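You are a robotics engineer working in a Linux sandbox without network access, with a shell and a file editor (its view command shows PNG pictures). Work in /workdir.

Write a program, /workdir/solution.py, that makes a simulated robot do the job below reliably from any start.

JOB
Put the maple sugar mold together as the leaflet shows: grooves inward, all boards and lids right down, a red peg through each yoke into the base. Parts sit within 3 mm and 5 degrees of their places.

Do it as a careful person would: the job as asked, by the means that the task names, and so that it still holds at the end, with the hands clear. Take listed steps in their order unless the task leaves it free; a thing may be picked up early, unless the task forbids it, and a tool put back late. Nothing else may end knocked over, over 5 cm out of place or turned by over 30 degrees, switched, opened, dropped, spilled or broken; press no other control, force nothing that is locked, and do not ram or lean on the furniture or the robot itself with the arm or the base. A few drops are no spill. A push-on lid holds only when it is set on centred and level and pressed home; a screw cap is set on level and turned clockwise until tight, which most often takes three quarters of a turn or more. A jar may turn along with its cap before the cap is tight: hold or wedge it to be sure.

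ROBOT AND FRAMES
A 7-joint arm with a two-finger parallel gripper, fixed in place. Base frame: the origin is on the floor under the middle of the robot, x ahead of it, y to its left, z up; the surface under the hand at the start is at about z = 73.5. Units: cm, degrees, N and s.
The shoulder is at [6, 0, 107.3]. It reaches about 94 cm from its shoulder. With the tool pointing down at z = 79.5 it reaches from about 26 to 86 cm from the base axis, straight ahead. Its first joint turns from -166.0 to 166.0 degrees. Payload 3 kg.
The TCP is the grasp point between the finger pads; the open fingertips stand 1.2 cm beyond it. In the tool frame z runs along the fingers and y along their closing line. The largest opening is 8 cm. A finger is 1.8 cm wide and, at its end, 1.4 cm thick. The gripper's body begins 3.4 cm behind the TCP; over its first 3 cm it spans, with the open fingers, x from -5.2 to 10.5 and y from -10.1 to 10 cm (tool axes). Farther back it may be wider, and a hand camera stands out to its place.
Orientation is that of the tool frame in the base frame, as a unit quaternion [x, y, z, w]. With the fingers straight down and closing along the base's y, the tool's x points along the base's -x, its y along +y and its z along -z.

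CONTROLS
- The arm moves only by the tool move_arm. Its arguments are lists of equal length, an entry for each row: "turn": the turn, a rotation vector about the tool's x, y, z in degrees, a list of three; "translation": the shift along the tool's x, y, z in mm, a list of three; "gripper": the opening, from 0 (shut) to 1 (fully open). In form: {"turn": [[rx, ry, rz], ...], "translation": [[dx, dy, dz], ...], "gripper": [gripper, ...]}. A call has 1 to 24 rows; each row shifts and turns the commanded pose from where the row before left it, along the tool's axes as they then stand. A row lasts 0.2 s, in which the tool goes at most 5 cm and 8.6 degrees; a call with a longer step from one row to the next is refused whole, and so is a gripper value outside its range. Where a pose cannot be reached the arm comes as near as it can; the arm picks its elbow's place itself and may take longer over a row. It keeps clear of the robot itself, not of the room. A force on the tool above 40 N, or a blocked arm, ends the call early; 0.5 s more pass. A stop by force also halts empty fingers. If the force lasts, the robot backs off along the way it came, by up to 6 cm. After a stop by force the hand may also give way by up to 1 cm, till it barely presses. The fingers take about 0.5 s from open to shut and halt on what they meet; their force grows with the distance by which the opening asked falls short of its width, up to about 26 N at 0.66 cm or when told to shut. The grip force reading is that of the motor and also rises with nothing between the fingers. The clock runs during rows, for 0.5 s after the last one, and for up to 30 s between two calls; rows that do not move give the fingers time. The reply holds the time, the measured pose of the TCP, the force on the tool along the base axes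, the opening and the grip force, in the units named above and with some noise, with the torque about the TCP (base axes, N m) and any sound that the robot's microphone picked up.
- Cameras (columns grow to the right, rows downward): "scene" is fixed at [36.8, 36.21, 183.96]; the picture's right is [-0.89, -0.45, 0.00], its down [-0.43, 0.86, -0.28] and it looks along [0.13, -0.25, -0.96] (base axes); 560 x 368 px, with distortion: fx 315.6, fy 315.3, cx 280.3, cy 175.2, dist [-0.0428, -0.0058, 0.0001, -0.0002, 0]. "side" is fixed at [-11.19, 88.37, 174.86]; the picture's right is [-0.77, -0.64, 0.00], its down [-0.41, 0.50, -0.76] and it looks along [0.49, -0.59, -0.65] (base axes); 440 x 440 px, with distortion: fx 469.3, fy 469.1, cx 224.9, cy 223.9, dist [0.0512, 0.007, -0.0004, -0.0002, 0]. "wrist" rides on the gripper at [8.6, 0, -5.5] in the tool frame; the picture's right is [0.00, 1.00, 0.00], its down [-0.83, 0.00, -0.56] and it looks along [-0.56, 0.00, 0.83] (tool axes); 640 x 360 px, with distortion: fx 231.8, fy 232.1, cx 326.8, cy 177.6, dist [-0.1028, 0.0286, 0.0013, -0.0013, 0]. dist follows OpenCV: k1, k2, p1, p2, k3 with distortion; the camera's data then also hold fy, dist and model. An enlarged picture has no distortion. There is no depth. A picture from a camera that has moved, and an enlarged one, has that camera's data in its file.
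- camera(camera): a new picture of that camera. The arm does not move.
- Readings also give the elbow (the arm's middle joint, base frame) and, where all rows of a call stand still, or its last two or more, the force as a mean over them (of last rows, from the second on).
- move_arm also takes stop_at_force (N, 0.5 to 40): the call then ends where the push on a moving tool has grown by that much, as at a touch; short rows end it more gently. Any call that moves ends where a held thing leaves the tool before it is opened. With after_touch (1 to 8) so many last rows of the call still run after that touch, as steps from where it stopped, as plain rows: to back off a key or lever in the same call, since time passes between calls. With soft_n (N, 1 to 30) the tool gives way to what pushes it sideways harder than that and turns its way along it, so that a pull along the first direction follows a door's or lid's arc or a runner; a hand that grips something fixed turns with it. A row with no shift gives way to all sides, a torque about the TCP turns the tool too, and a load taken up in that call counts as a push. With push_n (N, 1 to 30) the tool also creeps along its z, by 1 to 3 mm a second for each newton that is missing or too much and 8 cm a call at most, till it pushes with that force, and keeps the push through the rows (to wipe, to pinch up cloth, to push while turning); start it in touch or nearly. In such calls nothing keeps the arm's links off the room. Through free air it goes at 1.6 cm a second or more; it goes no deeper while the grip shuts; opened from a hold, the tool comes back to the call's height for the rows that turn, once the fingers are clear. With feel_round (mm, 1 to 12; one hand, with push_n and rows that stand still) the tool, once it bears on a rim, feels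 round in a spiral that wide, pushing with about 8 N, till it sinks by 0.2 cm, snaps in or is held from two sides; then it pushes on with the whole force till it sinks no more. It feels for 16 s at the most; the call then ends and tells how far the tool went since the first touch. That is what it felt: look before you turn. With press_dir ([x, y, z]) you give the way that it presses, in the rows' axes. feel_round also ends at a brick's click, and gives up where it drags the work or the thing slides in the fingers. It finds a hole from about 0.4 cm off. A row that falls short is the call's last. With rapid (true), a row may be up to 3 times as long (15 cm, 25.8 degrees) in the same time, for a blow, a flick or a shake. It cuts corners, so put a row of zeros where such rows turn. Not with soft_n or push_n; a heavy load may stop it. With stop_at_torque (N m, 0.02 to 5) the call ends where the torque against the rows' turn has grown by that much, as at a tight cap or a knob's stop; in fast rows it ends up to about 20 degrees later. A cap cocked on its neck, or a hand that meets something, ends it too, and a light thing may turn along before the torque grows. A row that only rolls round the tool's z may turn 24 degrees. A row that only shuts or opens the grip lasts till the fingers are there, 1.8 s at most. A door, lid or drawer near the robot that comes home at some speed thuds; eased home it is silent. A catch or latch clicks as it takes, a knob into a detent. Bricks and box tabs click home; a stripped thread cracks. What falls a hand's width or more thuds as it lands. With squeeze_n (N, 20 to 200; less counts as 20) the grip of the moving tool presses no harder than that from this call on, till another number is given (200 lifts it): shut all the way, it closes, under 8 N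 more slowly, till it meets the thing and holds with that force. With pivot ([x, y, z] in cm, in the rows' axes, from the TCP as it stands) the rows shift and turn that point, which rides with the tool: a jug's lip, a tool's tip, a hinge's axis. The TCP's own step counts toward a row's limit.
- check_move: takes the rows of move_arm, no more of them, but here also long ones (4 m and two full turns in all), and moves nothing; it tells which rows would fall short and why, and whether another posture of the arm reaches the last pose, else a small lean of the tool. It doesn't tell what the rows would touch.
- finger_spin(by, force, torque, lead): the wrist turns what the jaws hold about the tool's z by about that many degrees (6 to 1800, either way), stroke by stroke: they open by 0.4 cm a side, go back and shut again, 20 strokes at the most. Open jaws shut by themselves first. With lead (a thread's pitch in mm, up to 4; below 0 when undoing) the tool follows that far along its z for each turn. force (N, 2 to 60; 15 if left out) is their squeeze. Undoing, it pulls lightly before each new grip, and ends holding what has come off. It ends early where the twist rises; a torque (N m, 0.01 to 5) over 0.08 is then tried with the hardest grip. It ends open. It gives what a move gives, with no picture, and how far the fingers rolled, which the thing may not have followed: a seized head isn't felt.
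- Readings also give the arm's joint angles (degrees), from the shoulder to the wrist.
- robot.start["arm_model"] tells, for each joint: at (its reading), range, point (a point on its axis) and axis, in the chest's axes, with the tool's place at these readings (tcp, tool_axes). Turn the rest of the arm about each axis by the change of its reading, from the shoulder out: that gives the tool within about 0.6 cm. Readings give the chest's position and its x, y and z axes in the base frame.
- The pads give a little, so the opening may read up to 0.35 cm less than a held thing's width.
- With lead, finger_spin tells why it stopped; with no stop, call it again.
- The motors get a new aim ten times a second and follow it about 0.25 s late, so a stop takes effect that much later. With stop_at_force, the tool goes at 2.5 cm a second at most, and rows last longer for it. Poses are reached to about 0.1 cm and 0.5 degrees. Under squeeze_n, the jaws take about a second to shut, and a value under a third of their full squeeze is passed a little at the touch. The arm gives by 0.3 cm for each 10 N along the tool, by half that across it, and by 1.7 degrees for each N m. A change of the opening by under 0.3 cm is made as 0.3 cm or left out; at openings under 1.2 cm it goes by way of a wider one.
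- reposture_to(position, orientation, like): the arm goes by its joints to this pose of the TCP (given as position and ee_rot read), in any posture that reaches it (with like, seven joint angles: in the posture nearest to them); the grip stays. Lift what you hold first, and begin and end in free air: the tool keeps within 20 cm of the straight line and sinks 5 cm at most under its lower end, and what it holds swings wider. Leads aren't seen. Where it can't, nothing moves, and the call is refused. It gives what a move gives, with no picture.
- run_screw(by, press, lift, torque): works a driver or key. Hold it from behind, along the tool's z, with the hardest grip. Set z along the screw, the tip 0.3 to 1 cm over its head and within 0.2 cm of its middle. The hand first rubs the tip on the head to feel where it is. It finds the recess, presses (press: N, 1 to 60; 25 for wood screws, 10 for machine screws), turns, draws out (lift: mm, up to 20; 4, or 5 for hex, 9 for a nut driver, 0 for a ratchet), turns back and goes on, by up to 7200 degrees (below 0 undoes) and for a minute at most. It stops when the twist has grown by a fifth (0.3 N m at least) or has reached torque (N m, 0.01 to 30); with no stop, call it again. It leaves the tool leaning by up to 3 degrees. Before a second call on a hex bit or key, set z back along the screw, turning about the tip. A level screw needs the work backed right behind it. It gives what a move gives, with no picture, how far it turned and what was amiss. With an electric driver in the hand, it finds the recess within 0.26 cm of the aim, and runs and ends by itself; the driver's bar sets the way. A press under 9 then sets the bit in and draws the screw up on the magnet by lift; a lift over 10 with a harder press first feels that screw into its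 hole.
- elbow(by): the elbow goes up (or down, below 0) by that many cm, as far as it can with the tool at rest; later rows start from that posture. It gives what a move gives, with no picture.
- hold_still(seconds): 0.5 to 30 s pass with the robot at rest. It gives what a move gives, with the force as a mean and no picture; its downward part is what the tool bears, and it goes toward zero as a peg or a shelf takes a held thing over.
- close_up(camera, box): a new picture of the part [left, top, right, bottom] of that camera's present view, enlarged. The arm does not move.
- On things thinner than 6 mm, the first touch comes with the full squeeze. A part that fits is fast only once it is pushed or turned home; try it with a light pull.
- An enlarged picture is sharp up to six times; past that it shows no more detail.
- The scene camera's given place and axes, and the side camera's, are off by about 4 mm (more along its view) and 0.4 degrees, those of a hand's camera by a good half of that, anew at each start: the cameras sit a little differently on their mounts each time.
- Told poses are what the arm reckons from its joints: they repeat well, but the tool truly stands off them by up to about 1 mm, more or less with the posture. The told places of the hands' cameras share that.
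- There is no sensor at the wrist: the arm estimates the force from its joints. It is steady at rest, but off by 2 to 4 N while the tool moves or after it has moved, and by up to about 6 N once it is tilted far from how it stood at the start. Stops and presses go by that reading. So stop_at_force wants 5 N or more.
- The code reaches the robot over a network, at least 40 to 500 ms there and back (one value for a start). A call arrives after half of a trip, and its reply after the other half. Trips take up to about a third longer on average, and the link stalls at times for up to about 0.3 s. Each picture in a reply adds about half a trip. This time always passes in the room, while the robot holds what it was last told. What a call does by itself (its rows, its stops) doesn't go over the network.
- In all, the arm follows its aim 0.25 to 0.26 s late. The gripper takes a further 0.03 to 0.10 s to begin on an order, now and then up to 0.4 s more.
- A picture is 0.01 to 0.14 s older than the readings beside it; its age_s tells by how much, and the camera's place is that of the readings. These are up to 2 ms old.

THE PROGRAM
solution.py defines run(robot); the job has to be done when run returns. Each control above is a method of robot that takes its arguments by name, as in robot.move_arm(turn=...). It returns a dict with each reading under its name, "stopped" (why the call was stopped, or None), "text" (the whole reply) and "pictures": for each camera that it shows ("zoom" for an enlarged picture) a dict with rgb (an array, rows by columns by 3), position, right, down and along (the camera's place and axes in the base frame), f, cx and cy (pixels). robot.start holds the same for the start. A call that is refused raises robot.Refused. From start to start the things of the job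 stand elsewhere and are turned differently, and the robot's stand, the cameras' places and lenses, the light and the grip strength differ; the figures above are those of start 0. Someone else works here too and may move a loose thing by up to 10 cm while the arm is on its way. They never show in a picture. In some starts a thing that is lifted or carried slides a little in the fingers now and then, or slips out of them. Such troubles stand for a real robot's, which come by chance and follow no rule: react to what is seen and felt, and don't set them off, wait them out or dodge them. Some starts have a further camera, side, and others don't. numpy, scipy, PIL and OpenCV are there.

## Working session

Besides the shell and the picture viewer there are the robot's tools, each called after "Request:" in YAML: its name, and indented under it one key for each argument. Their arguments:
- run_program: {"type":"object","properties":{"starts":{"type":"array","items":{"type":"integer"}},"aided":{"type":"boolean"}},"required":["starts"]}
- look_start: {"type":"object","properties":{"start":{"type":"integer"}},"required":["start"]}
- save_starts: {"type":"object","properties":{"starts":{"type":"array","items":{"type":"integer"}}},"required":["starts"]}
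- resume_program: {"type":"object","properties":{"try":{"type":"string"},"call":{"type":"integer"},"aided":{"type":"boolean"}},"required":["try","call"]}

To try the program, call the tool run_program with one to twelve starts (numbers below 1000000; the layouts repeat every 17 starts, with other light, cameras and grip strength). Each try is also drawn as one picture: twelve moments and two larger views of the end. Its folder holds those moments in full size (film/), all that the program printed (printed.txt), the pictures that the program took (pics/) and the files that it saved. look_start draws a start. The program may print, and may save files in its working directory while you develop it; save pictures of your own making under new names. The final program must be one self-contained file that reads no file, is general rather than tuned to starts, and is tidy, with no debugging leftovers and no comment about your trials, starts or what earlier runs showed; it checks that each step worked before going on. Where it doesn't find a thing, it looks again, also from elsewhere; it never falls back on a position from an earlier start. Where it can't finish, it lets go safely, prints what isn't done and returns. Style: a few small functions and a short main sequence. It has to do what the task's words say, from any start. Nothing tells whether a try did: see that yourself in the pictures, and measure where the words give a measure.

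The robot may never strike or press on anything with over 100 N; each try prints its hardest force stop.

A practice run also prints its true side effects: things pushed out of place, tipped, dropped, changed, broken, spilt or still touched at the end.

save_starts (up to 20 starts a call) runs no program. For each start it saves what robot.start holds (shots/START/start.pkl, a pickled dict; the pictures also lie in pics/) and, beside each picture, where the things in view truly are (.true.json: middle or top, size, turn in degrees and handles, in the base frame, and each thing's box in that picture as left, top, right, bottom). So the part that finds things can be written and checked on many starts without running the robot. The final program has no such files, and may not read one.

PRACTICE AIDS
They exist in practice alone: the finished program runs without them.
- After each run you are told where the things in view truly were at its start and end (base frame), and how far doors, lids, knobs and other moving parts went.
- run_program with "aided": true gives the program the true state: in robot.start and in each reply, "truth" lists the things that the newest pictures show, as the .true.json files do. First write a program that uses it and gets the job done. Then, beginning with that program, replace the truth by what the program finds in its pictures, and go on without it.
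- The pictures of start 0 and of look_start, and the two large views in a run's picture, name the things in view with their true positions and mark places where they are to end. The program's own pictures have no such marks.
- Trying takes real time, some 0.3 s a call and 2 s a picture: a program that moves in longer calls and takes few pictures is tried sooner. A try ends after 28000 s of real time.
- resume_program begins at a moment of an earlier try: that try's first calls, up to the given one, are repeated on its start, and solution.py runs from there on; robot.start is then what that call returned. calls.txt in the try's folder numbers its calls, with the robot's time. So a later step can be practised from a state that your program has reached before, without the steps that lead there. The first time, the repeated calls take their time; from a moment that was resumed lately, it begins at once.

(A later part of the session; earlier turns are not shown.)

```bash
cd /workdir && sed -n 1,340p src/p8_*
```

```text
# ---------------------------------------------------------------- choosing grips

# Pairs of faces by which a part can be turned over: the axis across them, their distance and a point between them.
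PINCHES = {
    SIDE: [(2, 5.6, (x, -0.1, 2.8)) for x in np.linspace(-10.4, 10.4, 9)]
    + [(1, 1.3, (x, 0, z)) for x in (0, 7.8, -7.8) for z in (0.9, 4.7)],
    CROSS: [(0, 5.6, (0, 0, z)) for z in (0.7, 2.4, 4.1)] + [(2, 4.8, (x, 0, 2.4)) for x in (-2.1, 0, 2.1)]
    + [(1, 0.8, (x, 0, z)) for x in (-2, 0, 2) for z in (0.8, 2.4, 4)],
    YOKE: [(2, 1.4, (x, 0, 2.5)) for x in (0, 2.2, -2.2)] + [(2, 3.2, (x, 0, 1.6)) for x in (-4.4, 4.4)]
    + [(1, 1.6, (x, 0, 2.5)) for x in (0, 2, -2, 4.2, -4.2)],
    PEG: [(1, 1.8, (0, 0, 7.5)), (1, 0.8, (0, 0, 4))],
    LID: [(0, 6.2, (0, y, 1.15)) for y in (-1.8, 0, 1.8)] + [(1, 5, (x, 0, 1.15)) for x in (-2.4, 0, 2.4)]
    + [(axis, 1.8, (0, 0, 3)) for axis in (0, 1)]}


@functools.cache
def grips(kind):
    """Ways to hold a part for setting it in, cheapest first.

    Each is a cost, the tool's pose in the part's frame, and the roll that the fingers give the part as they close.
    """
    offsets = {SIDE: (0, 2.6, 5.2, 7.8, 10.4), YOKE: (0, 2, 3.5)}.get(kind, (0,))
    rolls = {SIDE: (0, 3, 6), YOKE: (0, 5, 10), LID: (0, 5, 10)}.get(kind, (0,))
    leans = (0, 8, 15, 22, 30, 38) + (45, 52, 60) * (kind is PEG)
    offsets, rolls, leans = (sorted({*values, *(-v for v in values)}) for values in (offsets, rolls, leans))
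    found = []
    for x, spin, lean in itertools.product(offsets, range(0, 360, 30 if kind in (LID, PEG) else 180), leans):
        grip = shift(x, 0, kind.grip_z + 0.01 * abs(lean) * (kind in (YOKE, LID))) @ turn(z=spin) @ DOWN @ turn(y=lean)
        if not collides([(BODY, grip)], [(kind.shape, STILL)], 0.1):
            found += [(abs(x) / 5 + (roll / 8) ** 2 + (lean / 20) ** 2 + 0.3 * (spin % 90 > 0), grip,
                       turn(*roll * turn(z=spin)[:3, 0])) for roll in rolls]
    return sorted(found, key=lambda option: option[0])


@functools.cache
def turning_grips(kind):
    """Ways to hold a part for turning it over: a cost, the width held and the tool's pose in the part's frame."""
    axes = (turn(z=-90), STILL, turn(x=90))
    found = [(depth, width, shift(*point) @ axes[axis] @ half @ turn(y=angle) @ shift(z=-depth) @ turn(x=roll))
             for axis, width, point in PINCHES[kind] for half in HALF_TURN for angle in np.arange(0, 360, 7.5)
             for depth, roll in [(0, 0), (0.7, 0), (1.1, 0)] + [(0, 5), (0, -5)] * (kind is SIDE and width > 5)]
    return [(cost, width, grip) for cost, width, grip in found
            if not collides(hand_at(grip, width + 0.6), [(kind.shape, STILL)], 0.2)]


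@functools.cache
def stances(kind):
    """The ways a part can be set down, each with the number of turns that it is then away from upright.

    From those that are well tilted it topples onto a face.
    """
    def both(x=0, y=0):
        return [turn(x, y), turn(-x, -y)]

    by_turns = {SIDE: [[STILL], both(x=90), both(x=90)],
                CROSS: [[STILL, DOWN], both(y=90), both(x=90)],
                YOKE: [[STILL], both(y=90), both(x=90)],
                PEG: [[], both(y=90) + both(y=120)],
                LID: [[STILL] + both(x=42) + both(y=38), both(x=90) + both(y=90)]}
    return [(left, resting(kind.shape, rotation)) for left, some in enumerate(by_turns[kind]) for rotation in some]


def off_table(tool, opening):
    """The tool, raised as far as its fingertips need to clear the table."""
    return raised(tool, np.clip(TABLE + 0.2 - lowest(hand_at(tool, opening)[1:]), 0, 1.25))


def has_room(tool, opening, others, margin):
    hand = hand_at(tool, opening)
    return lowest(hand[:1]) > TABLE + 0.6 and lowest(hand) > TABLE + 0.15 and not collides(hand, others, margin)


def opening_for(tool, width, others):
    """How wide the fingers can be opened to take a part with the tool here; 0 if they cannot get at it."""
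    if reachable(tool) and reachable(backed(tool, 7)):
        taking = off_table(tool, width + 1.3)
        for opening in (min(width + 2.4, 8), width + 1.3):
            if has_room(taking, opening, others, 0.3) and has_room(backed(taking, 6), opening, others, 0.3):
                return opening
    return 0


def bites(kind, grip, width):
    """Whether both finger pads get a fair hold on the part."""
    pads = [[(x, side * (width / 2 - 0.2), z) for x in (-0.7, 0, 0.7) for z in (0, 0.8)] for side in (1, -1)]
    return all(kind.shape.holds(apply(grip, pad), 0.1).any() for pad in pads)


def ways_in(scene, part, grip, seats):
    """Cost, seat and turn of each way to set in a part that is held with this grip."""
    kind, others, loose = part.kind, scene.solids(part), scene.solids(part, *scene.base.members())
    for seat, same in itertools.product(seats, kind.same):
        pose = scene.base.pose @ BASE.seats[seat][1] @ same
        if reachable(pose @ grip) and has_room(raised(pose @ grip, 0.8), kind.width + 1, others, 0.2) \
                and not collides([(kind.shape, raised(pose, height)) for height in (0, 2, 5)], loose, 0):
            yield strain(pose @ grip) + 1e-3 * RANDOM.random(), seat, same


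def best_pick(scene, parts, seats):
    """The least cost of getting one of these parts into a seat, and the arguments of the pick that has it."""
    kind, least, best = BASE.seats[seats[0]][0], np.inf, None
    for (cost, grip, roll), part in itertools.product(grips(kind), parts):
        if cost > least:
            break
        tool, others = part.pose @ roll @ grip, scene.solids(part)
        cost += strain(tool) + scene.doubt(tool)
        if cost < least and (opening := opening_for(tool, kind.width, others)):
            held = inv(part.pose @ roll) @ off_table(tool, opening)
            cost += min((way[0] for way in ways_in(scene, part, held, seats)), default=np.inf)
            if cost < least and bites(kind, held, kind.width):
                least, best = cost, (part, grip, roll, kind.width, opening)
    return least, best


def free_spots(scene, part, stance, grip, width):
    """Ways to set the part down on the bare table with this grip, the best first: cost, pose, and pose at rest."""
    shape, others = part.kind.shape, scene.solids(part)
    places, options = table_grid(1)[scene.room > 2], []
    for yaw in range(0, 360, 15):
        pose = turn(z=yaw) @ stance
        room = charted(scene.room, places[:, None] + apply(pose, shape.points[::len(shape.points) // 60])).min(1)
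        costs = abs(norm(places[:, :2], axis=1) - 60) / 10 + np.where(room > 1.2, 4 / (room + 1), np.inf)
        for _ in range(5):
            if costs.min(initial=np.inf) < np.inf:
                place = places[costs.argmin()]
                options.append((costs.min() + strain(shift(*place) @ pose @ grip), shift(*place) @ pose))
                costs[norm(places - place, axis=1) < 7] = np.inf
    for cost, pose in sorted(options, key=lambda option: option[0]):
        if opening_for(pose @ grip, width, others) and not collides([(shape, pose)], others, 1.5):
            yield cost, pose, toppled(shape, pose)


def propped(slope):
    """In the frame of a rim: a side board that has its foot on the table and leans on that rim."""
    return turn(x=slope - 90) @ shift(0, -0.65, -RIM_HEIGHT / np.sin(np.radians(slope)))


def propping_spots(scene, part, grip, width):
    """Like free_spots, for leaning a flat side board on a rim of the base."""
    others, loose, options = scene.solids(part), scene.solids(part, *scene.base.members()), []
    for (rim, reach), x, facing in itertools.product(RIMS, range(-12, 13, 2), HALF_TURN):
        rim = scene.base.pose @ rim @ shift(x)
        rest = rim @ propped(27) @ facing
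        if abs(x) < reach - 2 and not collides([(SIDE.shape, rest)], loose, 0.7):
            for slope in (27, 22, 17, 11, 5):
                pose = rim @ turn(x=slope - 31.5) @ propped(31.5) @ facing
                if opening_for(pose @ grip, width, others):
                    options.append((abs(x) / 4 + 8 / reach + (27 - slope) / 15 + strain(pose @ grip), pose, rest))
                    break
    return sorted(options, key=lambda option: option[0])


def best_push(scene, part):
    """For a side board that leans on a rim: the cost of pushing it upright, the fingers' path, and its pose then.

    The fingertips first sink, which keeps the board's foot on the table; then the hand leans back to clear its top.
    """
    others, pushes = scene.solids(part), []
    for (rim, reach), facing in itertools.product(RIMS * (part.kind is SIDE), HALF_TURN):
        seen = inv(scene.base.pose @ rim) @ part.pose
        rim, slope = scene.base.pose @ rim @ shift(seen[0, 3]), heading(seen[1:, 2])
        if abs(seen[0, 3]) < reach and 23 < slope < 58 and apart(SIDE.shape, part.pose, rim @ propped(slope) @ facing) < 1.2:
            for spin, first in itertools.product((90, -90), (0, -10)):
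                start, low, end = (seen[1, 3] - 1.2, 0.75, first), (-2.4, 0.2, 0), (-1.1, 1.0, 24)
                path = [rim @ shift(0, y, z - RIM_HEIGHT) @ turn(x=lean) @ shift(0, -0.95, 1.15) @ turn(z=spin) @ DOWN
                        for y, z, lean in (*np.linspace(start, low, 12, endpoint=False), *np.linspace(low, end, 9))]
                if all(reachable(tool) and has_room(tool, 0, others, 0.2) for tool in path[::4]):
                    pushes.append((strain(path[0]) + strain(path[-1]), path, rim @ propped(90) @ facing))
    return min(pushes, key=lambda push: push[0], default=None)


def turning_options(part):
    """Cost, turns left, grip, width, hold and stance of each way to set a part down anew."""
    for spin, (cost, width, grip) in itertools.product(PEG.same[:6] if part.kind is PEG else [STILL], turning_grips(part.kind)):
        tool = part.pose @ spin @ grip
        if tool[2, 2] < -0.3 and abs(tool[2, 1]) < 0.7 and reachable(tool):
            held = inv(part.pose) @ off_table(tool, width + 1.3)
            cost += strain(tool) + 0.3 * RANDOM.random() + abs(held[0, 3]) / 5 + abs(tool[2, 1]) / 0.15
            for left, stance in stances(part.kind):
                down = raised(stance, TABLE) @ inv(spin) @ held
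                if down[2, 2] < 0.05 and abs(down[2, 1]) < 0.1 and backed(down, 22)[2, 3] > TABLE + 11 \
                        and has_room(down, width + 1.3, [], 0):
                    yield cost + 12 * left + 8.4 * (1 + down[2, 2]), left, spin @ grip, width, held, stance @ inv(spin)


def possible_turns(scene, parts):
    """The turning options for which the fingers can get at the part, cheapest first, each with part and opening."""
    options = [(*option, part) for part in parts for option in turning_options(part)]
    for option in sorted(options, key=lambda option: option[0] + scene.doubt(option[-1].pose @ option[2])):
        _, _, grip, width, held, _, part = option
        if bites(part.kind, held, width) and (opening := opening_for(part.pose @ grip, width, scene.solids(part))):
            yield *option, opening


def effort(scene, part, pose, seats):
    """About what it would cost to get the part into a seat if it lay in this pose."""
    with moved(part, righted(part.kind, pose)):
        if push := best_push(scene, part):
            return push[0] + effort(scene, part, push[2], seats)
        cost = best_pick(scene, [part], seats)[0]
        return cost if cost < np.inf else 10 + next(possible_turns(scene, [part]), [60])[0]


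def best_turn(scene, parts, seats, most):
    """The arguments of a pick and of a set-down that leave a part at most so many turns from upright."""
    tried, plans = [], []
    for cost, left, grip, width, held, stance, part, opening in possible_turns(scene, parts):
        if left <= most and tried.count(left) < 6 and all(left <= plan[1] for plan in plans):
            tried.append(left)
            spots = propping_spots(scene, part, held, width) if part.kind is SIDE and left == 1 \
                else free_spots(scene, part, stance, held, width)
            for more, pose, rest in itertools.islice(spots, 20):
                if (later := effort(scene, part, rest, seats)) < 60:
                    total = cost + scene.doubt(part.pose @ grip) + more + later
                    plans.append((total, left, (part, grip, STILL, width, opening), (pose, rest)))
    return min(plans, key=lambda plan: plan[0])[2:] if plans else None


def pressing_poses(part, x):
    """Poses of the shut fingers on top of a part, x along it from its middle, the most upright first."""
    ray = part.middle + x * part.pose[:3, 0] + np.outer(np.arange(-3, 16, 0.05), UP)
    tops = ray[part.kind.shape.holds(apply(inv(part.pose), ray), 0.5)][-1:] + 0.8 * UP
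    return [posed(top, spin, 0, -lean) for top in tops for lean in (0, 15, 22, 30, 45) for spin in range(0, 180, 30)]


def best_drag(scene, part, seats):
    """A pressing pose on a part, and the way to pull it to where it can be got at."""
    shape, others, flat = part.kind.shape, scene.solids(part), toppled(part.kind.shape, part.pose)
    flat, drags = raised(flat, TABLE - lowest([(shape, flat)])), []
    for distance, angle in itertools.product((3, 6, 10, 15), range(0, 360, 30)):
        ways = np.outer(np.arange(distance + 1), turn(z=heading(part.pose[:, 0]) + angle)[:3, 0])
        pose = shift(*ways[-1]) @ flat
        middle, ahead = apply(pose, shape.middle), np.cos(np.radians(angle))
        if collides([(shape, shift(*way + 0.2 * UP) @ part.pose) for way in ways[1:]], others, -0.1) \
                or charted(scene.beyond, middle) > 1:
            continue
        holds = (0, 6 * ahead, 12 * ahead) if part.kind is SIDE and abs(ahead) > 0.8 else (0,)
        for tool in (tool for x in holds for tool in pressing_poses(part, x)):
            if all(reachable(shift(*way) @ tool) and has_room(shift(*way) @ tool, 0, others, 0.3) for way in ways[::3]):
                cost = 40 if collides([(shape, pose)], others, 0) else effort(scene, part, pose, seats)
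                cost += abs(norm(middle[:2]) - 60) / 4 - min(charted(scene.room, middle), 6) / 2
                drags.append((cost + 3 * RANDOM.random(), tool, ways[-1]))
                break
    return min(drags, key=lambda drag: drag[0])[1:] if drags else None


# ---------------------------------------------------------------- the job

PATIENCE = 30


class Job:
    def __init__(self, robot):
        self.arm, self.scene, self.surveys, self.doubts = Arm(robot), Scene(), 0, []
        camera = robot.start["pictures"]["scene"]
        eye, sight = np.array(camera["position"]), np.array(camera["along"])
        self.ahead = azimuth(eye + sight * (TABLE - eye[2]) / sight[2])

    def go(self, goal):
        self.arm.travel(goal, self.scene.solids())

    def look_at(self, points, spin, lean=0):
        """A close view of these points, with the hand at this spin and leaning outward as far as it must."""
        place = (points.min(0) + points.max(0)) / 2
        for distance, outward in itertools.product((23, 30, 37), (0, 15, 30, 45)):
            tool = posed(place, spin, 0, -outward) @ turn(y=lean) @ shift(*distance * np.array([0.3, 0, -0.95]) - MOUNT[:3, 3])
            solids = self.arm.solids(tool)
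            if reachable(tool) and lowest(solids) > TABLE + 3 and not collides(solids, self.scene.solids(), 2):
                self.go(tool)
                return [self.arm.look(points)]
        return []

    def look_at_mold(self, *spins_and_leans):
        base = self.scene.base
        broadside = np.clip(wrap(heading(base.pose[:, 1]) - azimuth(base.middle) + 45, 180) - 45, -75, -15)
        corners = apply(base.pose, base.whole.corners)
        return [view for spin, lean in spins_and_leans for view in self.look_at(corners, broadside + spin, lean)]

    def survey(self):
        """Views of the whole table, from other places each time."""
        swing, radius = ((0, 58), (-12, 52), (12, 62))[self.surveys % 3]
        middle = self.ahead + swing * (1 if self.scene.base in self.scene.things else 3)
        self.surveys += 1
        if not self.arm.load:
            self.arm.gripper = 1.0
        views = []
        for angle in np.array([-45, -15, 15, 45]) * (1 if azimuth(self.arm.pose[:, 3]) < middle else -1):
            self.go(posed(apply(turn(z=middle + angle), (radius, 0, 4.7)) + SHOULDER, 0, 0, 18))
            views.append(self.arm.look())
        return views

    def calibrate(self):
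        """Find how the wrist camera sits, from several views of the base."""
        base = self.scene.base
        fits = [Fit([view], BASE.shape, base.pose, [0.4, 0.4, 0.3, 0.4, 0.4, 1], self.scene.solids(base))
                for view in self.look_at_mold((0, 0), (0, -18), (90, 0), (180, 0), (180, 15))]
        for f in fits: LOG('calib', f.support, f.moved)
        if len(fits) < 4 or any(fit.support < SEEN for fit in fits):
            raise Trouble("the base is not where it was")
        mount = calibrated_mount(fits)
        poses = [fit.views[0].tool @ mount @ inv(fit.views[0].camera) @ fit.pose for fit in fits]
        LOG('spread', [round(apart(BASE.shape, poses[0], pose), 2) for pose in poses])
        if max(apart(BASE.shape, poses[0], pose) for pose in poses) > 0.6:
            raise Trouble("the views of the base do not agree")
        self.arm.mount = mount
        LOG('mount', six_of(inv(MOUNT) @ self.arm.mount))

    def inspect(self):
        """Look at the last two steps from both sides; a part that is found out of its seat is a spare one again."""
        scene, views = self.scene, self.look_at_mold((0, -6), (180, -6))
        SNAP('inspect', scene, views)
        if scene.confirm(scene.base, views, LOOSE) < HALF_HIDDEN:
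            raise Trouble("the base is not where it was")
        steps = [kind for kind in PARTS if any(part.kind is kind for part in scene.base.members())][-2:]
        self.doubts = []
        for seat, part in sorted(scene.base.parts.items(), reverse=True):
            if part.kind in steps and not scene.sits_right(seat, views):
                del scene.base.parts[seat]
                if not self.seek(part.kind, part.pose[:2, 3]):
                    scene.base.parts[seat] = part
                    self.doubts.append(seat)

    def seek(self, kind, mishap):
        """Find a lost part: look from close by at its likeliest places and where it was lost. True if it is found."""
        scene, checked = self.scene, []
        seats = [pose for _, _, pose in scene.vacancies(kind)]
        guesses = [(merit - norm(pose[:2, 3] - mishap) / 150, 6, pose) for merit, pose in scene.fallen(kind, scene.views, [])]
        guesses.append((0.4, 12, shift(*mishap, TABLE) @ resting(kind.shape, STILL)))
        for _, spread, pose in sorted(guesses, key=lambda guess: -guess[0]):
            place = apply(pose, kind.shape.middle)
            if len(checked) < 4 and all(norm(place - other) > 4 for other in checked):
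                checked.append(place)
                around = np.r_[apply(pose, kind.shape.corners), place + spread * np.diag([1, 1, 0]), place - spread * np.diag([1, 1, 0])]
                views = [view for spin in (0, 90, 180) for view in self.look_at(around, spin)]
                hints = [pose] + [seat for seat in seats if norm(seat[:2, 3] - place[:2]) < spread]
                merit, pose = scene.fallen(kind, views, hints)[0] if views else (0, STILL)
                LOG('seek', kind.name, _, place, merit, six_of(pose)); SNAP('seek', scene, views, kind); [DRAW(v, kind.shape, pose, scene.solids()) for v in views]
                if merit > 0.45:
                    scene.adopt(kind, pose)
```

```bash
cd /workdir && sed -n 341,660p src/p8_*; cat src/p9_*; cat tmp/main_final.py; cat tmp/final.py; cat tmp/debug_head.py
```

```text
                    return True
        return False

    def take_stock(self):
        """Find out afresh where everything is and what is done."""
        arm, scene, mishap = self.arm, self.scene, self.arm.pose[:2, 3]
        views = self.survey()
        scene.update(views, arm.load)
        if scene.base not in scene.things:
            raise Trouble("the base is not in sight")
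        self.ahead = azimuth(scene.base.middle)
        if arm.mount is MOUNT:
            self.calibrate()
            for view in views:
                view.camera = view.tool @ arm.mount
            scene.update(views, arm.load)
        while (seats := scene.open_seats()) and not arm.load:
            kind = BASE.seats[seats[0]][0]
            if not scene.lacks(kind, None) or not self.seek(kind, mishap):
                break
        if scene.base.parts and not arm.load:
            self.inspect()

    def locate(self, part, *sigmas):
        """Find a part near where it was, within the first of these spreads that fits."""
        views = [self.arm.look(part.corners)]
        if not any(self.scene.confirm(part, views, sigma) > SEEN for sigma in sigmas):
            self.scene.missed = [part.middle]
            raise Trouble(f"the {part.kind.name} is not where it was")

    def pick(self, part, grip, roll, width, opening):
        arm, scene, kind = self.arm, self.scene, part.kind
        LOG('=== pick', kind.name, six_of(part.pose), 'grip', six_of(grip @ DOWN), six_of(roll)[3], width, opening, np.array(posture(part.pose @ roll @ grip)), arm.reply['clock'])
        scene.failed.append(part.pose @ roll @ grip)
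        arm.gripper = opening / 8
        self.go(backed(off_table(part.pose @ roll @ grip, opening), 7))
        self.locate(part, *[LOOSE * (1, 1, 1, 1, 1, kind is not PEG) + 1e-3] * int(part.upright), SEATED * 1.5, TUMBLED / 2)
        aim = levelled(kind, part.pose) @ roll
        goal = off_table(aim @ grip, opening)
        arm.move(backed(goal, 3))
        if arm.move(goal, 0.5, stop_at_force=8):
            arm.settle(goal, np.zeros((1, 3)), 0.06)
        elif norm((arm.pose - goal)[:3, 3]) > 1.2:
            raise Trouble(f"the hand met something on its way to the {kind.name}")
        arm.set_opening(0)
        LOG('grip', arm.opening, arm.reply['finger_force'], arm.reply['wrist_force'])
        if abs(arm.opening - width + 0.05) > 0.25:
            arm.set_opening(arm.opening + (arm.opening > 0.3))
            raise Trouble(f"the grip on the {kind.name} failed")
        slip = six_of(inv(arm.pose) @ aim @ grip) * (1, 0, 1, 0, 1, kind is LID and part.upright)
        arm.load = Thing(kind, step(slip) @ inv(grip))
        rack = next((thing for thing in scene.things if part in thing.parts.values()), None)
        scene.remove(part)
        scene.failed.pop()
        if rack and rack.kind is SIDE_RACK:
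            self.draw_in(rack)
        way = (aim[:3, 2] if part.upright else UP) * (4.5 if kind is PEG else 2)
        arm.move(shift(*way) @ arm.pose, 0.5)
        INJECT(self)

    def draw_in(self, rack):
        """With one side board gripped in the rack, pull the rack in until the other one is within reach too."""
        for board in rack.parts.values():
            inward = board.pose[:3, 1] * np.sign(board.pose[:3, 1] @ (SHOULDER - board.middle))
            for distance in np.arange(0, 4.3, 0.7):
                pull = shift(*inward * distance)
                if any(reachable(pull @ board.pose @ roll @ grip) for cost, grip, roll in grips(SIDE) if cost < 2.2):
                    break
            if distance:
                LOG('drag', distance)
                if not self.arm.move(pull @ self.arm.pose, 0.3, stop_at_force=15):
                    raise Trouble("the rack does not slide")
                self.arm.move(shift(*-0.05 * inward) @ self.arm.pose)
                rack.move_to(pull @ rack.pose)

    def measure_hold(self):
        """Find where the part sits in the fingers. Gives how far it has slid, or None if it is not seen there."""
        load, before = self.arm.load, self.arm.load.pose
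        view = self.arm.look(apply(self.arm.pose, load.corners))
        view.hand, roll, twist = view.hand[:-1], 2 if self.arm.opening > 3 else 0.4, 3 if load.kind is LID else 0.3

        def fitted(x, z, pitch, wide):
            return Fit([view], load.kind.shape, view.tool @ shift(x, 0, z) @ turn(y=pitch) @ before,
                       [0.3 * wide, 0.03, 0.45 * wide, roll, 3 * wide, twist], pivot=view.tool)

        fit = fitted(0, 0, 0, 1)
        LOG('hold', fit.support, fit.count, fit.moved, self.arm.opening); DRAW(view, load.kind.shape, fit.pose, [])
        if fit.support > 0.55:
            load.pose = inv(view.tool) @ fit.steadied([0.05, 0.03, 0.04, 0.3, 0.3, 0.15 + twist / 6])
        else:
            slides = itertools.product((0, -1.3, 1.3, -2.6, 2.6), (0, 0.9), (0, -15, 15, -30, 30))
            fit = max([fit] + [fitted(*slide, 2) for slide in slides], key=lambda f: min(f.support, SEEN) * f.share * f.count)
            LOG('wide hold', fit.support, fit.count, six_of(inv(view.tool) @ fit.pose @ inv(before))); DRAW(view, load.kind.shape, fit.pose, [])
            if fit.support < 0.45:
                return None
            load.pose = inv(view.tool) @ fit.pose
        return apart(load.kind.shape, before, load.pose)

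    def let_go(self, spread):
        """Open the fingers, draw back, and give the part where it now is."""
        arm, part = self.arm, self.arm.load
        arm.load, part.pose = None, arm.pose @ part.pose
        arm.set_opening(arm.opening + spread)
        arm.move(backed(arm.pose, 6), 1)
        return part

    def set_down(self, pose, rest):
        """Let go of the held part in this pose, from which it comes to rest. False if it has slid too far for that."""
        arm = self.arm
        LOG('=== set down', six_of(pose), np.array(posture(pose @ inv(arm.load.pose))))
        self.go(raised(pose, 5) @ inv(arm.load.pose))
        if self.measure_hold() and not opening_for(pose @ inv(arm.load.pose), arm.opening, self.scene.solids()):
            return False
        arm.settle(raised(pose, 1.5) @ inv(arm.load.pose), apply(arm.load.pose, arm.load.kind.shape.corners[[0, 7]]), 0.1)
        arm.move(raised(arm.pose, -1.9), 0.2, stop_at_force=6)
        LOG('down', six_of(inv(pose) @ arm.pose @ arm.load.pose), arm.reply['wrist_force'], arm.reply['joint angles'])
        part = self.let_go(1.3)
        self.scene.things.append(Thing(part.kind, righted(part.kind, rest)))
        return True

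    def put_aside(self):
        """Set the held part down somewhere: as near to upright as it goes, else leaning."""
        load = self.arm.load
        for lean in (None, 55, -55, 30, -30, 0):
            level = [stance for _, stance in stances(load.kind)]
            for stance in level if lean is None else [resting(load.kind.shape, DOWN @ turn(y=lean) @ load.pose)]:
                spot = next(free_spots(self.scene, load, stance, inv(load.pose), self.arm.opening), None)
                if spot and self.set_down(*spot[1:]):
                    return

    def measure_mold(self, kind):
        """Find where the base is, and how the parts that form the seat for this kind stand on it."""
        scene, base = self.scene, self.scene.base
        view = self.arm.look(apply(base.pose, base.whole.corners))
        if scene.confirm(base, [view], NUDGED) <= SEEN:
            raise Trouble("the base is not where it was")
        plays = {SIDE: [0.07, 0.06, 0.02, 0.7, 0.05, 0.15], CROSS: [0.06, 0.06, 0.02, 0.5, 0.2, 0.8],
                 YOKE: [0.1, 0.1, 0.03, 0.3, 0.3, 1]}
        for seat, part in base.parts.items():
            if part.kind in {SIDE: (), CROSS: (SIDE,), YOKE: (SIDE,), PEG: (YOKE,), LID: (SIDE, CROSS)}[kind]:
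                fit = Fit([view], part.kind.shape, base.pose @ BASE.seats[seat][1], plays[part.kind], scene.solids(part))
                if fit.support > 0.5:
                    part.pose = fit.pose
                    LOG('  part', seat, fit.support, fit.count, fit.moved)

    def seat_pose(self, seat):
        """The seat's pose, following the parts that form it."""
        base, (kind, nominal) = self.scene.base, BASE.seats[seat]
        x = nominal[0, 3]

        def follow(index, y, z):
            return apply(inv(base.pose) @ base.parts[index].pose @ inv(BASE.seats[index][1]), (x, y, z))

        middle, angle = (x, 0), 0
        if kind is PEG:
            middle = follow(seat - 2, 0, 7.8)
        elif kind is not SIDE:
            right, left = follow(0, -2.9, 7.2), follow(1, 2.9, 7.2)
            middle, angle = (right + left) / 2, heading(left - right) - 90
        if kind is LID:
            middle[0], angle = (follow(seat - 9, 0, 7.2) + follow(seat - 8, 0, 7.2))[0] / 2, angle / 2
        return base.pose @ shift(*middle[:2]) @ turn(z=angle) @ shift(-x) @ nominal

    def lead_in(self, target, marks, end):
        """Dip the thin end of a side board into its slot, bring it to the outer corner, and lower the rest."""
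        arm = self.arm

        def tool(along, across, height, pitch):
            tip = target @ shift(end * (14 + along), across, height)
            return tip @ turn(y=end * pitch) @ shift(-end * 14) @ inv(arm.load.pose)

        arm.move(tool(-0.45, 0.2, 1.6, 13))
        arm.settle(tool(-0.45, 0.2, 1.0, 13), marks, 0.08)
        arm.move(raised(arm.pose, -0.7), 0.1, stop_at_force=6)
        for along, pitch in ((-0.3, 13), (-0.1, 6), (0.08, 2.8), (0.08, 0)):
            if not arm.stopped:
                arm.move(tool(along, -0.1, 0.25, pitch), 0.3, stop_at_force=8)
                LOG('slid', (apply(inv(target) @ arm.pose, marks) * 10).round(1).tolist(), arm.reply['wrist_force'])

    def lower_into(self, target, seat, end):
        """Lower the held part into its seat. True if it went right down."""
        arm, load, kind = self.arm, self.arm.load, self.arm.load.kind
        marks = apply(load.pose, np.outer((1, -1), (*kind.foot, 0)))
        above = raised(target, kind.entry + 0.15) @ inv(load.pose)
        if kind is SIDE:
            self.lead_in(target, marks, end)
        else:
            arm.move(raised(above, 0.6))
            arm.settle(above, marks, 0.035)
            arm.move(raised(arm.pose, -1.2 if kind is PEG else -0.5), 0.1, stop_at_force=6)
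        LOG('enter', (apply(inv(target) @ arm.pose, marks) * 10).round(1).tolist(), arm.reply['wrist_force'])
        if kind is PEG and not arm.stopped:
            hole = (self.scene.base.pose @ BASE.seats[seat][1])[:3, 3]
            over_hole = shift(*hole - target[:3, 3] + 1.3 * UP) @ target @ inv(load.pose)
            if arm.move(over_hole, 0.3, stop_at_force=7):
                arm.settle(over_hole, marks, 0.05)
        last = 0.5 if kind is YOKE else -0.45
        if not arm.stopped:
            arm.move(raised(arm.pose, last - (arm.pose @ load.pose - target)[2, 3]), 0.2, stop_at_force=7)
        for feel in (True, True, False) if kind is PEG else (False,):
            gap = (apply(arm.pose, marks)[:, 2] - target[2, 3]).mean()
            LOG('gap', gap, (apply(inv(target) @ arm.pose, marks) * 10).round(1).tolist(), arm.reply['wrist_force'], arm.reply['wrist_torque'])
            if gap < (0.72 if kind is YOKE else 0.33):
                return True
            if feel:
                arm.follow([], rest=4, feel_round=3, **arm.pressing)
        arm.move(raised(arm.pose, above[2, 3] + 0.6 - arm.pose[2, 3]), 0.5)
        return False

    def release(self, seat):
        """Let go of a part in its seat and see that it stays there."""
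        arm, base, held = self.arm, self.scene.base, Thing(self.arm.load.kind, self.arm.load.pose)
        base.parts[seat] = Thing(held.kind, self.seat_pose(seat))
        self.let_go(1.0)
        views = [arm.look(apply(base.pose, base.whole.corners))]
        if self.scene.confirm(base, views, NUDGED) <= SEEN or not self.scene.sits_right(seat, views):
            arm.set_opening(0)
            if abs(arm.opening - held.kind.width) < 0.3:
                arm.load = held
                del base.parts[seat]
            raise Trouble(f"the {held.kind.name} does not sit right")

    def insert(self, seats):
        """Set the held part into one of these seats."""
        arm, scene, kind = self.arm, self.scene, self.arm.load.kind
        for attempt in range(6 if kind is BASE.seats[seats[0]][0] else 0):
            ways = list(ways_in(scene, arm.load, inv(arm.load.pose), seats))
            if not ways:
                break
            _, seat, same = min(ways)
            LOG('=== insert', seat, arm.reply['clock'])
            lookout = raised(scene.base.pose @ BASE.seats[seat][1], kind.entry + 2.5) @ same @ inv(arm.load.pose)
            self.go(raised(lookout, 8.5) @ shift(5) if kind is SIDE else lookout)
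            slid = self.measure_hold()
            if slid is None or slid > 1.5:
                continue
            self.measure_mold(kind)
            end = (-1) ** attempt * (1 if inv(arm.load.pose)[0, 3] > 0 else -1)
            jitter = shift(*RANDOM.normal(size=2) * 0.03 * attempt)
            if self.lower_into(self.seat_pose(seat) @ same @ jitter, seat, end):
                return self.release(seat)
        self.put_aside()
        raise Trouble(f"the {kind.name} does not go in")

    def drag(self, part, tool, way):
        """Press the shut fingers lightly on a part and pull it along."""
        arm = self.arm
        LOG('=== drag', part.kind.name, six_of(part.pose), way, np.array(posture(tool)))
        arm.gripper = 0.0
        self.go(raised(tool, 2.5))
        if not arm.move(raised(tool, -1.2), 0.2, stop_at_force=6):
            LOG('touch', (arm.pose - tool)[2, 3], arm.reply['wrist_force'])
            arm.follow([], rest=4, **arm.pressing)
            LOG('press', (arm.pose - tool)[2, 3], arm.reply['wrist_force'])
            arm.move(shift(*way) @ arm.pose, 0.5, stop_at_force=18, **arm.pressing)
            LOG('dragged', (arm.pose - tool)[:3, 3], arm.reply['wrist_force'])
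        arm.move(raised(arm.pose, 4))
        self.scene.remove(part)

    def push(self, part, path):
        """With the shut fingers, push the foot of a leaning side board up to the base."""
        arm = self.arm
        LOG('=== push', six_of(part.pose), np.array(posture(path[0])), np.array(posture(path[-1])))
        arm.gripper = 0.0
        self.go(raised(path[0], 8))
        self.locate(part, TUMBLED / 3, TUMBLED / 2)
        if not (push := best_push(self.scene, part)):
            raise Trouble("the side board does not lean on the base")
        _, path, part.pose = push
        arm.move(raised(path[0], 3))
        if arm.move(path[0], 0.5, stop_at_force=8):
            arm.follow(path[1:], stop_at_force=10)
            LOG('pushed', six_of(inv(path[-1]) @ arm.pose), arm.reply['wrist_force'])
        arm.move(backed(arm.pose, 6), 0.5)

    def fetch(self, seats):
        """Pick up a part for one of these seats; one that has fallen may have to be turned or pulled clear first."""
        scene, kind = self.scene, BASE.seats[seats[0]][0]
        spare = scene.spare(kind)
        for part in spare:
            if push := best_push(scene, part):
                return self.push(part, push[1])
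        loose = [part for part in spare if part in scene.things]
        for parts in ([part for part in loose if not part.upright], loose, spare):
            cost, pick = best_pick(scene, parts, seats)
            awkward = [part for part in parts if cost > 4 and not (pick and part.upright)]
            if turning := best_turn(scene, awkward, seats, 0 if pick else 2):
                self.pick(*turning[0])
                return self.set_down(*turning[1]) or self.put_aside()
            if pick:
                return self.pick(*pick)
        for part in spare:
            if drag := best_drag(scene, part, seats):
                self.drag(part, *drag)
                raise Trouble(f"the {kind.name} had to be pulled clear")
        raise Trouble(f"no {kind.name} can be got at")

    def assemble(self):
        for _ in range(2 * len(BASE.seats) + 8):
            if seats := self.scene.open_seats():
                (self.insert if self.arm.load else self.fetch)(seats)

    def back_off(self):
        if self.arm.pose[2, 3] < TRAVEL_LEVEL + 5:
            self.arm.move(raised(self.arm.pose, 5) if self.arm.load else backed(self.arm.pose, 5), 1)

    def leave(self):
        """Set down what is held and take the hand up and away."""
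        self.back_off()
        if self.arm.load:
            self.put_aside()
        self.go(posed(SHOULDER + (50, 0, 5), 0, 0, 0))

    def report(self):
        empty = [kind.name for seat, (kind, _) in enumerate(BASE.seats) if seat not in self.scene.base.parts]
        faults = [f"a {name} is not in" for name in empty] \
            + [f"a {BASE.seats[seat][0].name} may not sit right" for seat in self.doubts]
        print(f"Not done: {', '.join(faults)}." if faults else "The mold is put together.")



def run(robot):
    robot = WRAP(robot)
    job = Job(robot)
    try:
        for _ in range(PATIENCE):
            try:
                job.back_off()
                job.take_stock()
                if not job.scene.open_seats():
                    break
                job.assemble()
            except (Trouble, robot.Refused) as trouble:
                LOG('TROUBLE', trouble, job.arm.reply['clock']); print(int(job.arm.reply['clock']), len(job.scene.base.parts), trouble)
            except Enough:
                break
        try:
            job.leave()
        except (Trouble, robot.Refused) as trouble:
            print('leave', trouble)
        print('done', len(job.scene.base.parts), job.doubts, job.arm.reply['clock'])
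    finally:
        FLUSH()

def run(robot):
    job = Job(robot)
    for _ in range(PATIENCE):
        try:
            job.back_off()
            job.take_stock()
            if not job.scene.open_seats():
                break
            job.assemble()
        except (Trouble, robot.Refused) as trouble:
            print(f"Looking again, because {trouble}.")
    with contextlib.suppress(Trouble, robot.Refused):
        job.leave()
    job.report()
import glob,re
s=''.join(open(f).read() for f in sorted(glob.glob('/workdir/src/p[1-8]*.py'))).rstrip('\n')+'\n\n'+open('/workdir/tmp/main_final.py').read()
s=s.replace('; self.reply = reply','')
s=re.sub(r'^ *(if .*: |for .*: )?(LOG|SNAP|DRAW|INJECT)\(.*\n','',s,flags=re.M)
s=re.sub(r'\n{3,}(# -----)',r'\n\n\n\1',s)
s=re.sub(r'([^\n])\n\n(# -----)',r'\1\n\n\n\2',s)
assert not re.search(r'LOG|SNAP|DRAW|INJECT|\.reply',s)
open('/workdir/tmp/final_solution.py','w').write(s)
compile(s,'x','exec'); print(s.count('\n'),'lines; longest',max(map(len,s.split('\n'))))

_LOG, _PICS, _SNAPS = [], [], []
np.set_printoptions(precision=2, suppress=True, linewidth=200)
def LOG(*a):
    _LOG.append(' '.join('%.2f' % x if isinstance(x, (float, np.floating)) else ' '.join(str(x).split()) for x in a))
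def DRAW(view, shape, pose, others):
    if not _PICS or _PICS[-1][0] is not view:
        if _PICS: _PICS[-1] = (None, cv2.imencode('.jpg', _PICS[-1][1])[1])
        _PICS.append((view, np.clip(view.rgb[..., ::-1] * 1.4, 0, 255).astype(np.uint8)))
    _LOG[-1] += ' #%d' % (len(_PICS) - 1)
    for u in view.pixels(visible_edges(view, shape, pose, others)[0]):
        cv2.circle(_PICS[-1][1], tuple(int(x) for x in u * 16), 9, (0, 255, 0), -1, cv2.LINE_AA, 4)
def SNAP(what, scene, views, kind=None):
    _SNAPS.append(dict(what=what, kind=kind and kind.name, tint=scene.tint,
        views=[(cv2.imencode('.png', v.rgb.astype(np.uint8))[1], v.tool, v.camera, v.f, v.centre, norm((v.hand[1][1] - v.hand[2][1])[:3, 3])) for v in views],
        things=[(t.kind.name, t.pose, {s: p.pose for s, p in t.parts.items()}) for t in scene.things]))
    LOG('snap', len(_SNAPS) - 1, what)
def FLUSH():
    import resource, time
    LOG('peak MB', resource.getrusage(0).ru_maxrss // 1024, 'cpu', time.process_time())
    open('log.txt', 'w').write('\n'.join(_LOG) + '\n')
    import pickle
    pickle.dump(_SNAPS, open('snaps.pkl', 'wb'))
    pickle.dump([im if v is None else cv2.imencode('.jpg', im)[1] for v, im in _PICS], open('overlays.pkl', 'wb'))
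class Enough(Exception):
    pass
class WRAP:
    """own fault injection: opens the fingers in a row of the move after a pick"""
    def __init__(self, robot):
        self._r, self.drop, self.n = robot, None, {}
        self.rng = np.random.default_rng(int(abs(robot.start['position'][0]) * 100) + SEED)
    def __getattr__(self, name):
        return getattr(self._r, name)
    def move_arm(self, **k):
        if self.drop is None:
            return self._r.move_arm(**k)
        (row, w), self.drop = self.drop, None
        row = min(row, len(k['turn']) - 2)
        k = dict(turn=k['turn'][:row + 2], translation=k['translation'][:row + 2], gripper=[0.0] * row + [min(1, (w + 0.8) / 8)] * 2)
        self._r.move_arm(**k)
        r = self._r.move_arm(turn=[[0, 0, 0]] * 5, translation=[[0, 0, 0]] * 5, gripper=[k['gripper'][-1]] * 2 + [0.0] * 3)
        LOG('INJECTED', row, r['position'])
        return r
def INJECT(job):
    w, arm = job.arm.robot, job.arm
    name = arm.load.kind.name
    n = w.n[name] = w.n.get(name, 0) + 1
    if STOP_AT == name: raise Enough()
    if n in TIP.get(name, ()):
        pose = next(free_spots(job.scene, arm.load, resting(arm.load.kind.shape, STILL), inv(arm.load.pose), arm.opening))[1]
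        tool = raised(pose, 4) @ inv(arm.load.pose) @ turn(x=w.rng.choice([-35, 35]))
        job.go(tool); arm.set_opening(7); arm.move(raised(arm.pose, 8)); LOG('TIPPED'); arm.set_opening(0)
    elif n in DROP.get(name, ()) or w.rng.random() < CHANCE:
        w.drop = (int(w.rng.integers(*ROWS)), arm.opening)
```

```bash
cd /workdir/tmp && cat hd.py; echo ------; cat t45.py; echo ------; cat t46.py; echo -----; cat lg.sh lq.sh ov.py snap.py; ls ../runs | tail -30; du -sh ../runs; df -h /workdir | tail -1
```

```text
# dataset of hold views: (kind, view, nominal load pose)
from snap import *
import re,os
def nums(s): return np.array(s.split(),float)
def holds(run,only=None):
    d=rundir(run); ov=pickle.load(open(d+'/overlays.pkl','rb')); mount=run_mount(d)
    small=lambda im:cv2.resize(im,(32,18),interpolation=cv2.INTER_AREA).astype(float)
    files=sorted(glob.glob(d+'/pics/*zoom.png')); th=np.array([small(np.clip(cv2.imread(f)*1.4,0,255).astype(np.uint8)) for f in files])
    out=[]; kind=None
    for l in open(d+'/log.txt'):
        if l.startswith('=== pick'):
            kind=KINDS[l[9:l.index(' [')]]; g=step(nums(re.findall(r'grip \[(.*?)\]',l)[0]))@inv(DOWN); first=True
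        if l.startswith('hold') and first and (only is None or kind is only):
            first=False; i=int(l.split('#')[1]); f=files[abs(th-small(cv2.imdecode(ov[i],1))).mean((1,2,3)).argmin()]
            v=View(load(f),mount); opening=float(l.split(']')[1].split()[0]); v.hand=hand_at(v.tool,opening)
            out.append((kind,v,inv(g),opening,float(l.split()[1])))
    return out
------
from hd import *
ims=[]
for run in ('026_start108','026_start100'):
    kind,v,nom,op,s=holds(run,LID)[0]
    t=Fit([v],kind.shape,v.tool@nom,[0.03,0.03,0.03,.1,.1,3],pivot=v.tool); print(t.support,t.moved)
    ims+= [draw(v,[],k=1,gain=1.3),draw(v,[(kind.shape,t.pose)],k=1,gain=1.3)]
mont('a.png',ims,2)
------
from hd import *
H=[h for run in ('026_start108','026_start100','029_start119','029_start126','026_start105') for h in holds(run,LID)]
SN=[unpack([s for s in snaps(r) if s['what']=='inspect'][-1]) for r in ('026_start108','026_start100','029_start119','029_start126')]
for z,r in ((1.56,.86),(1.5,.86),(1.5,.9),(1.5,.93),(1.55,.9)):
    sh=block(ORANGE, box(6.2, 5, (0.8, 1.5)), box(4.76, 4.16, (0, 0.8)), bevel=0.12, spacing=0.2)+ring(DARK,z,r,face=-UP)+rod(DARK,1.7,3.3,0.895)+ring(DARK,3.6,0.665)
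    F=[Fit([v],sh,v.tool@nom,[0.3,0.03,0.45,.4,3,3],pivot=v.tool) for k,v,nom,op,s in H]
    G=[Fit(V,sh,sc.base.parts[s].pose,SEATED,sc.solids(sc.base.parts[s])).support for sc,V in SN for s in range(11,15)]
    print(z,r,np.percentile([f.support for f in F],[0,25,50,75]).round(2),np.median([f.moved for f in F],0).round(2),np.mean(G).round(2))
-----
#!/bin/bash
# usage: lg.sh RUNSUFFIX [grep -v pattern]
d=$(ls -d /workdir/runs/*$1 | tail -1); grep -v "${2:-^settle\|^confirm\|^  part}" $d/log.txt | cut -c1-190
#!/bin/bash
# usage: lq.sh RUNSUFFIX FROM_TROUBLE TO_TROUBLE : terse log
bash /workdir/tmp/lg.sh $1 '^settle\|^  part\|^sits\|^find\|^confirm\|^calib\|^mount\|^slid\|^enter\|^snap.*survey\|^snap.*inspect\|^gap\|^hold\|^grip\|^STOP.*force on\|^down\|^touch\|^press' | sed 's/np.float64//g; s/\(\.[0-9]\)[0-9]*/\1/g; s/-0\.0\? /0 /g; s/\. / /g; s/=== //; s/ board//' | awk -v a=${2:-0} -v b=${3:-99} '/TROUBLE/{c++} c>=a && c<=b'
import sys,pickle,cv2,glob
from mont import mont
d=sorted(glob.glob('/workdir/runs/*'+sys.argv[1]))[-1]
L=pickle.load(open(d+'/overlays.pkl','rb')); ims=[]
for a in sys.argv[2:]:
    if a.lstrip('-').isdigit():
        im=cv2.imdecode(L[int(a)],1); cv2.putText(im,a,(3,14),0,0.5,(0,255,255),1); ims.append(im)
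    else: ims.append(sorted(glob.glob(d+'/pics/*'+a.split(':')[0]+'*.png'))[int(a.split(':')[1]) if ':' in a else -1])
mont('/workdir/tmp/a.png',ims,2 if len(ims)>1 else 1)
import glob,sys,pickle,time,json
exec(''.join(open(f).read() for f in sorted(glob.glob('/workdir/src/p[1-8]*.py')))+open('/workdir/tmp/debug_head.py').read())
from mont import mont
from io_ import load
KINDS={k.name:k for k in (*PARTS,BASE,*FIXTURES)}
def rundir(s): return sorted(glob.glob('/workdir/runs/*'+s))[-1]
def snaps(s): return pickle.load(open(rundir(s)+'/snaps.pkl','rb'))
def mkview(rgb,tool,cam,f,c,opening):
    t=tool@MOUNT
    w=View(dict(rgb=rgb,f=f,cx=c[0],cy=c[1],right=t[:3,0],down=t[:3,1],along=t[:3,2],position=t[:3,3]),inv(tool)@cam)
    w.hand=hand_at(tool,opening); return w
def unpack(sn):
    views=[mkview(cv2.imdecode(v[0],1),*v[1:]) for v in sn['views']]
    sc=Scene(); sc.absent=[]; sc.tint=sn['tint']; sc.views=views
    for name,pose,parts in sn['things']:
        t=Thing(KINDS[name],pose,parts)
        for s,p in parts.items(): t.parts[s].pose=p
        sc.things.append(t)
        if t.kind is BASE: sc.base=t
    return sc,views
def run_mount(d): return MOUNT@step(np.array(open(d+'/log.txt').read().split('mount [')[1].split(']')[0].split(),float))
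def draw(view,items,others=(),k=1,gain=1.2):
    im=cv2.resize(np.clip(view.rgb[...,::-1]*float(gain),0,255).astype(np.uint8),None,fx=k,fy=k,interpolation=cv2.INTER_CUBIC)
    for i,(s,p) in enumerate(items):
        P,_=visible_edges(view,s,p,[x for j,x in enumerate(items) if j!=i]+list(others))
        for u in view.pixels(P): cv2.circle(im,tuple(int(x) for x in ((u+.5)*k-.5)*16),6+4*k,(0,255,0) if i%2==0 else (255,255,0),-1,cv2.LINE_AA,4)
    return im
def crop(im,view,pts,k,w=426,h=540):
    c=((view.pixels(pts).mean(0)+.5)*k).astype(int); im=cv2.copyMakeBorder(im,h,h,w,w,0)
    return im[c[1]+h-h//2:c[1]+h+h//2,c[0]+w-w//2:c[0]+w+w//2]
023_start10
023_start5
023_start6
024_start10
024_start12
024_start6
025_start0
025_start1
025_start15
025_start5
026_start100
026_start101
026_start102
026_start103
026_start104
026_start105
026_start106
026_start107
026_start108
026_start109
026_start110
026_start111
027_start111
028_start111
029_start118
029_start119
029_start120
029_start123
029_start126
029_start127
3.1G	../runs
/dev/vda        252G  4.6G   77G   6% /
```

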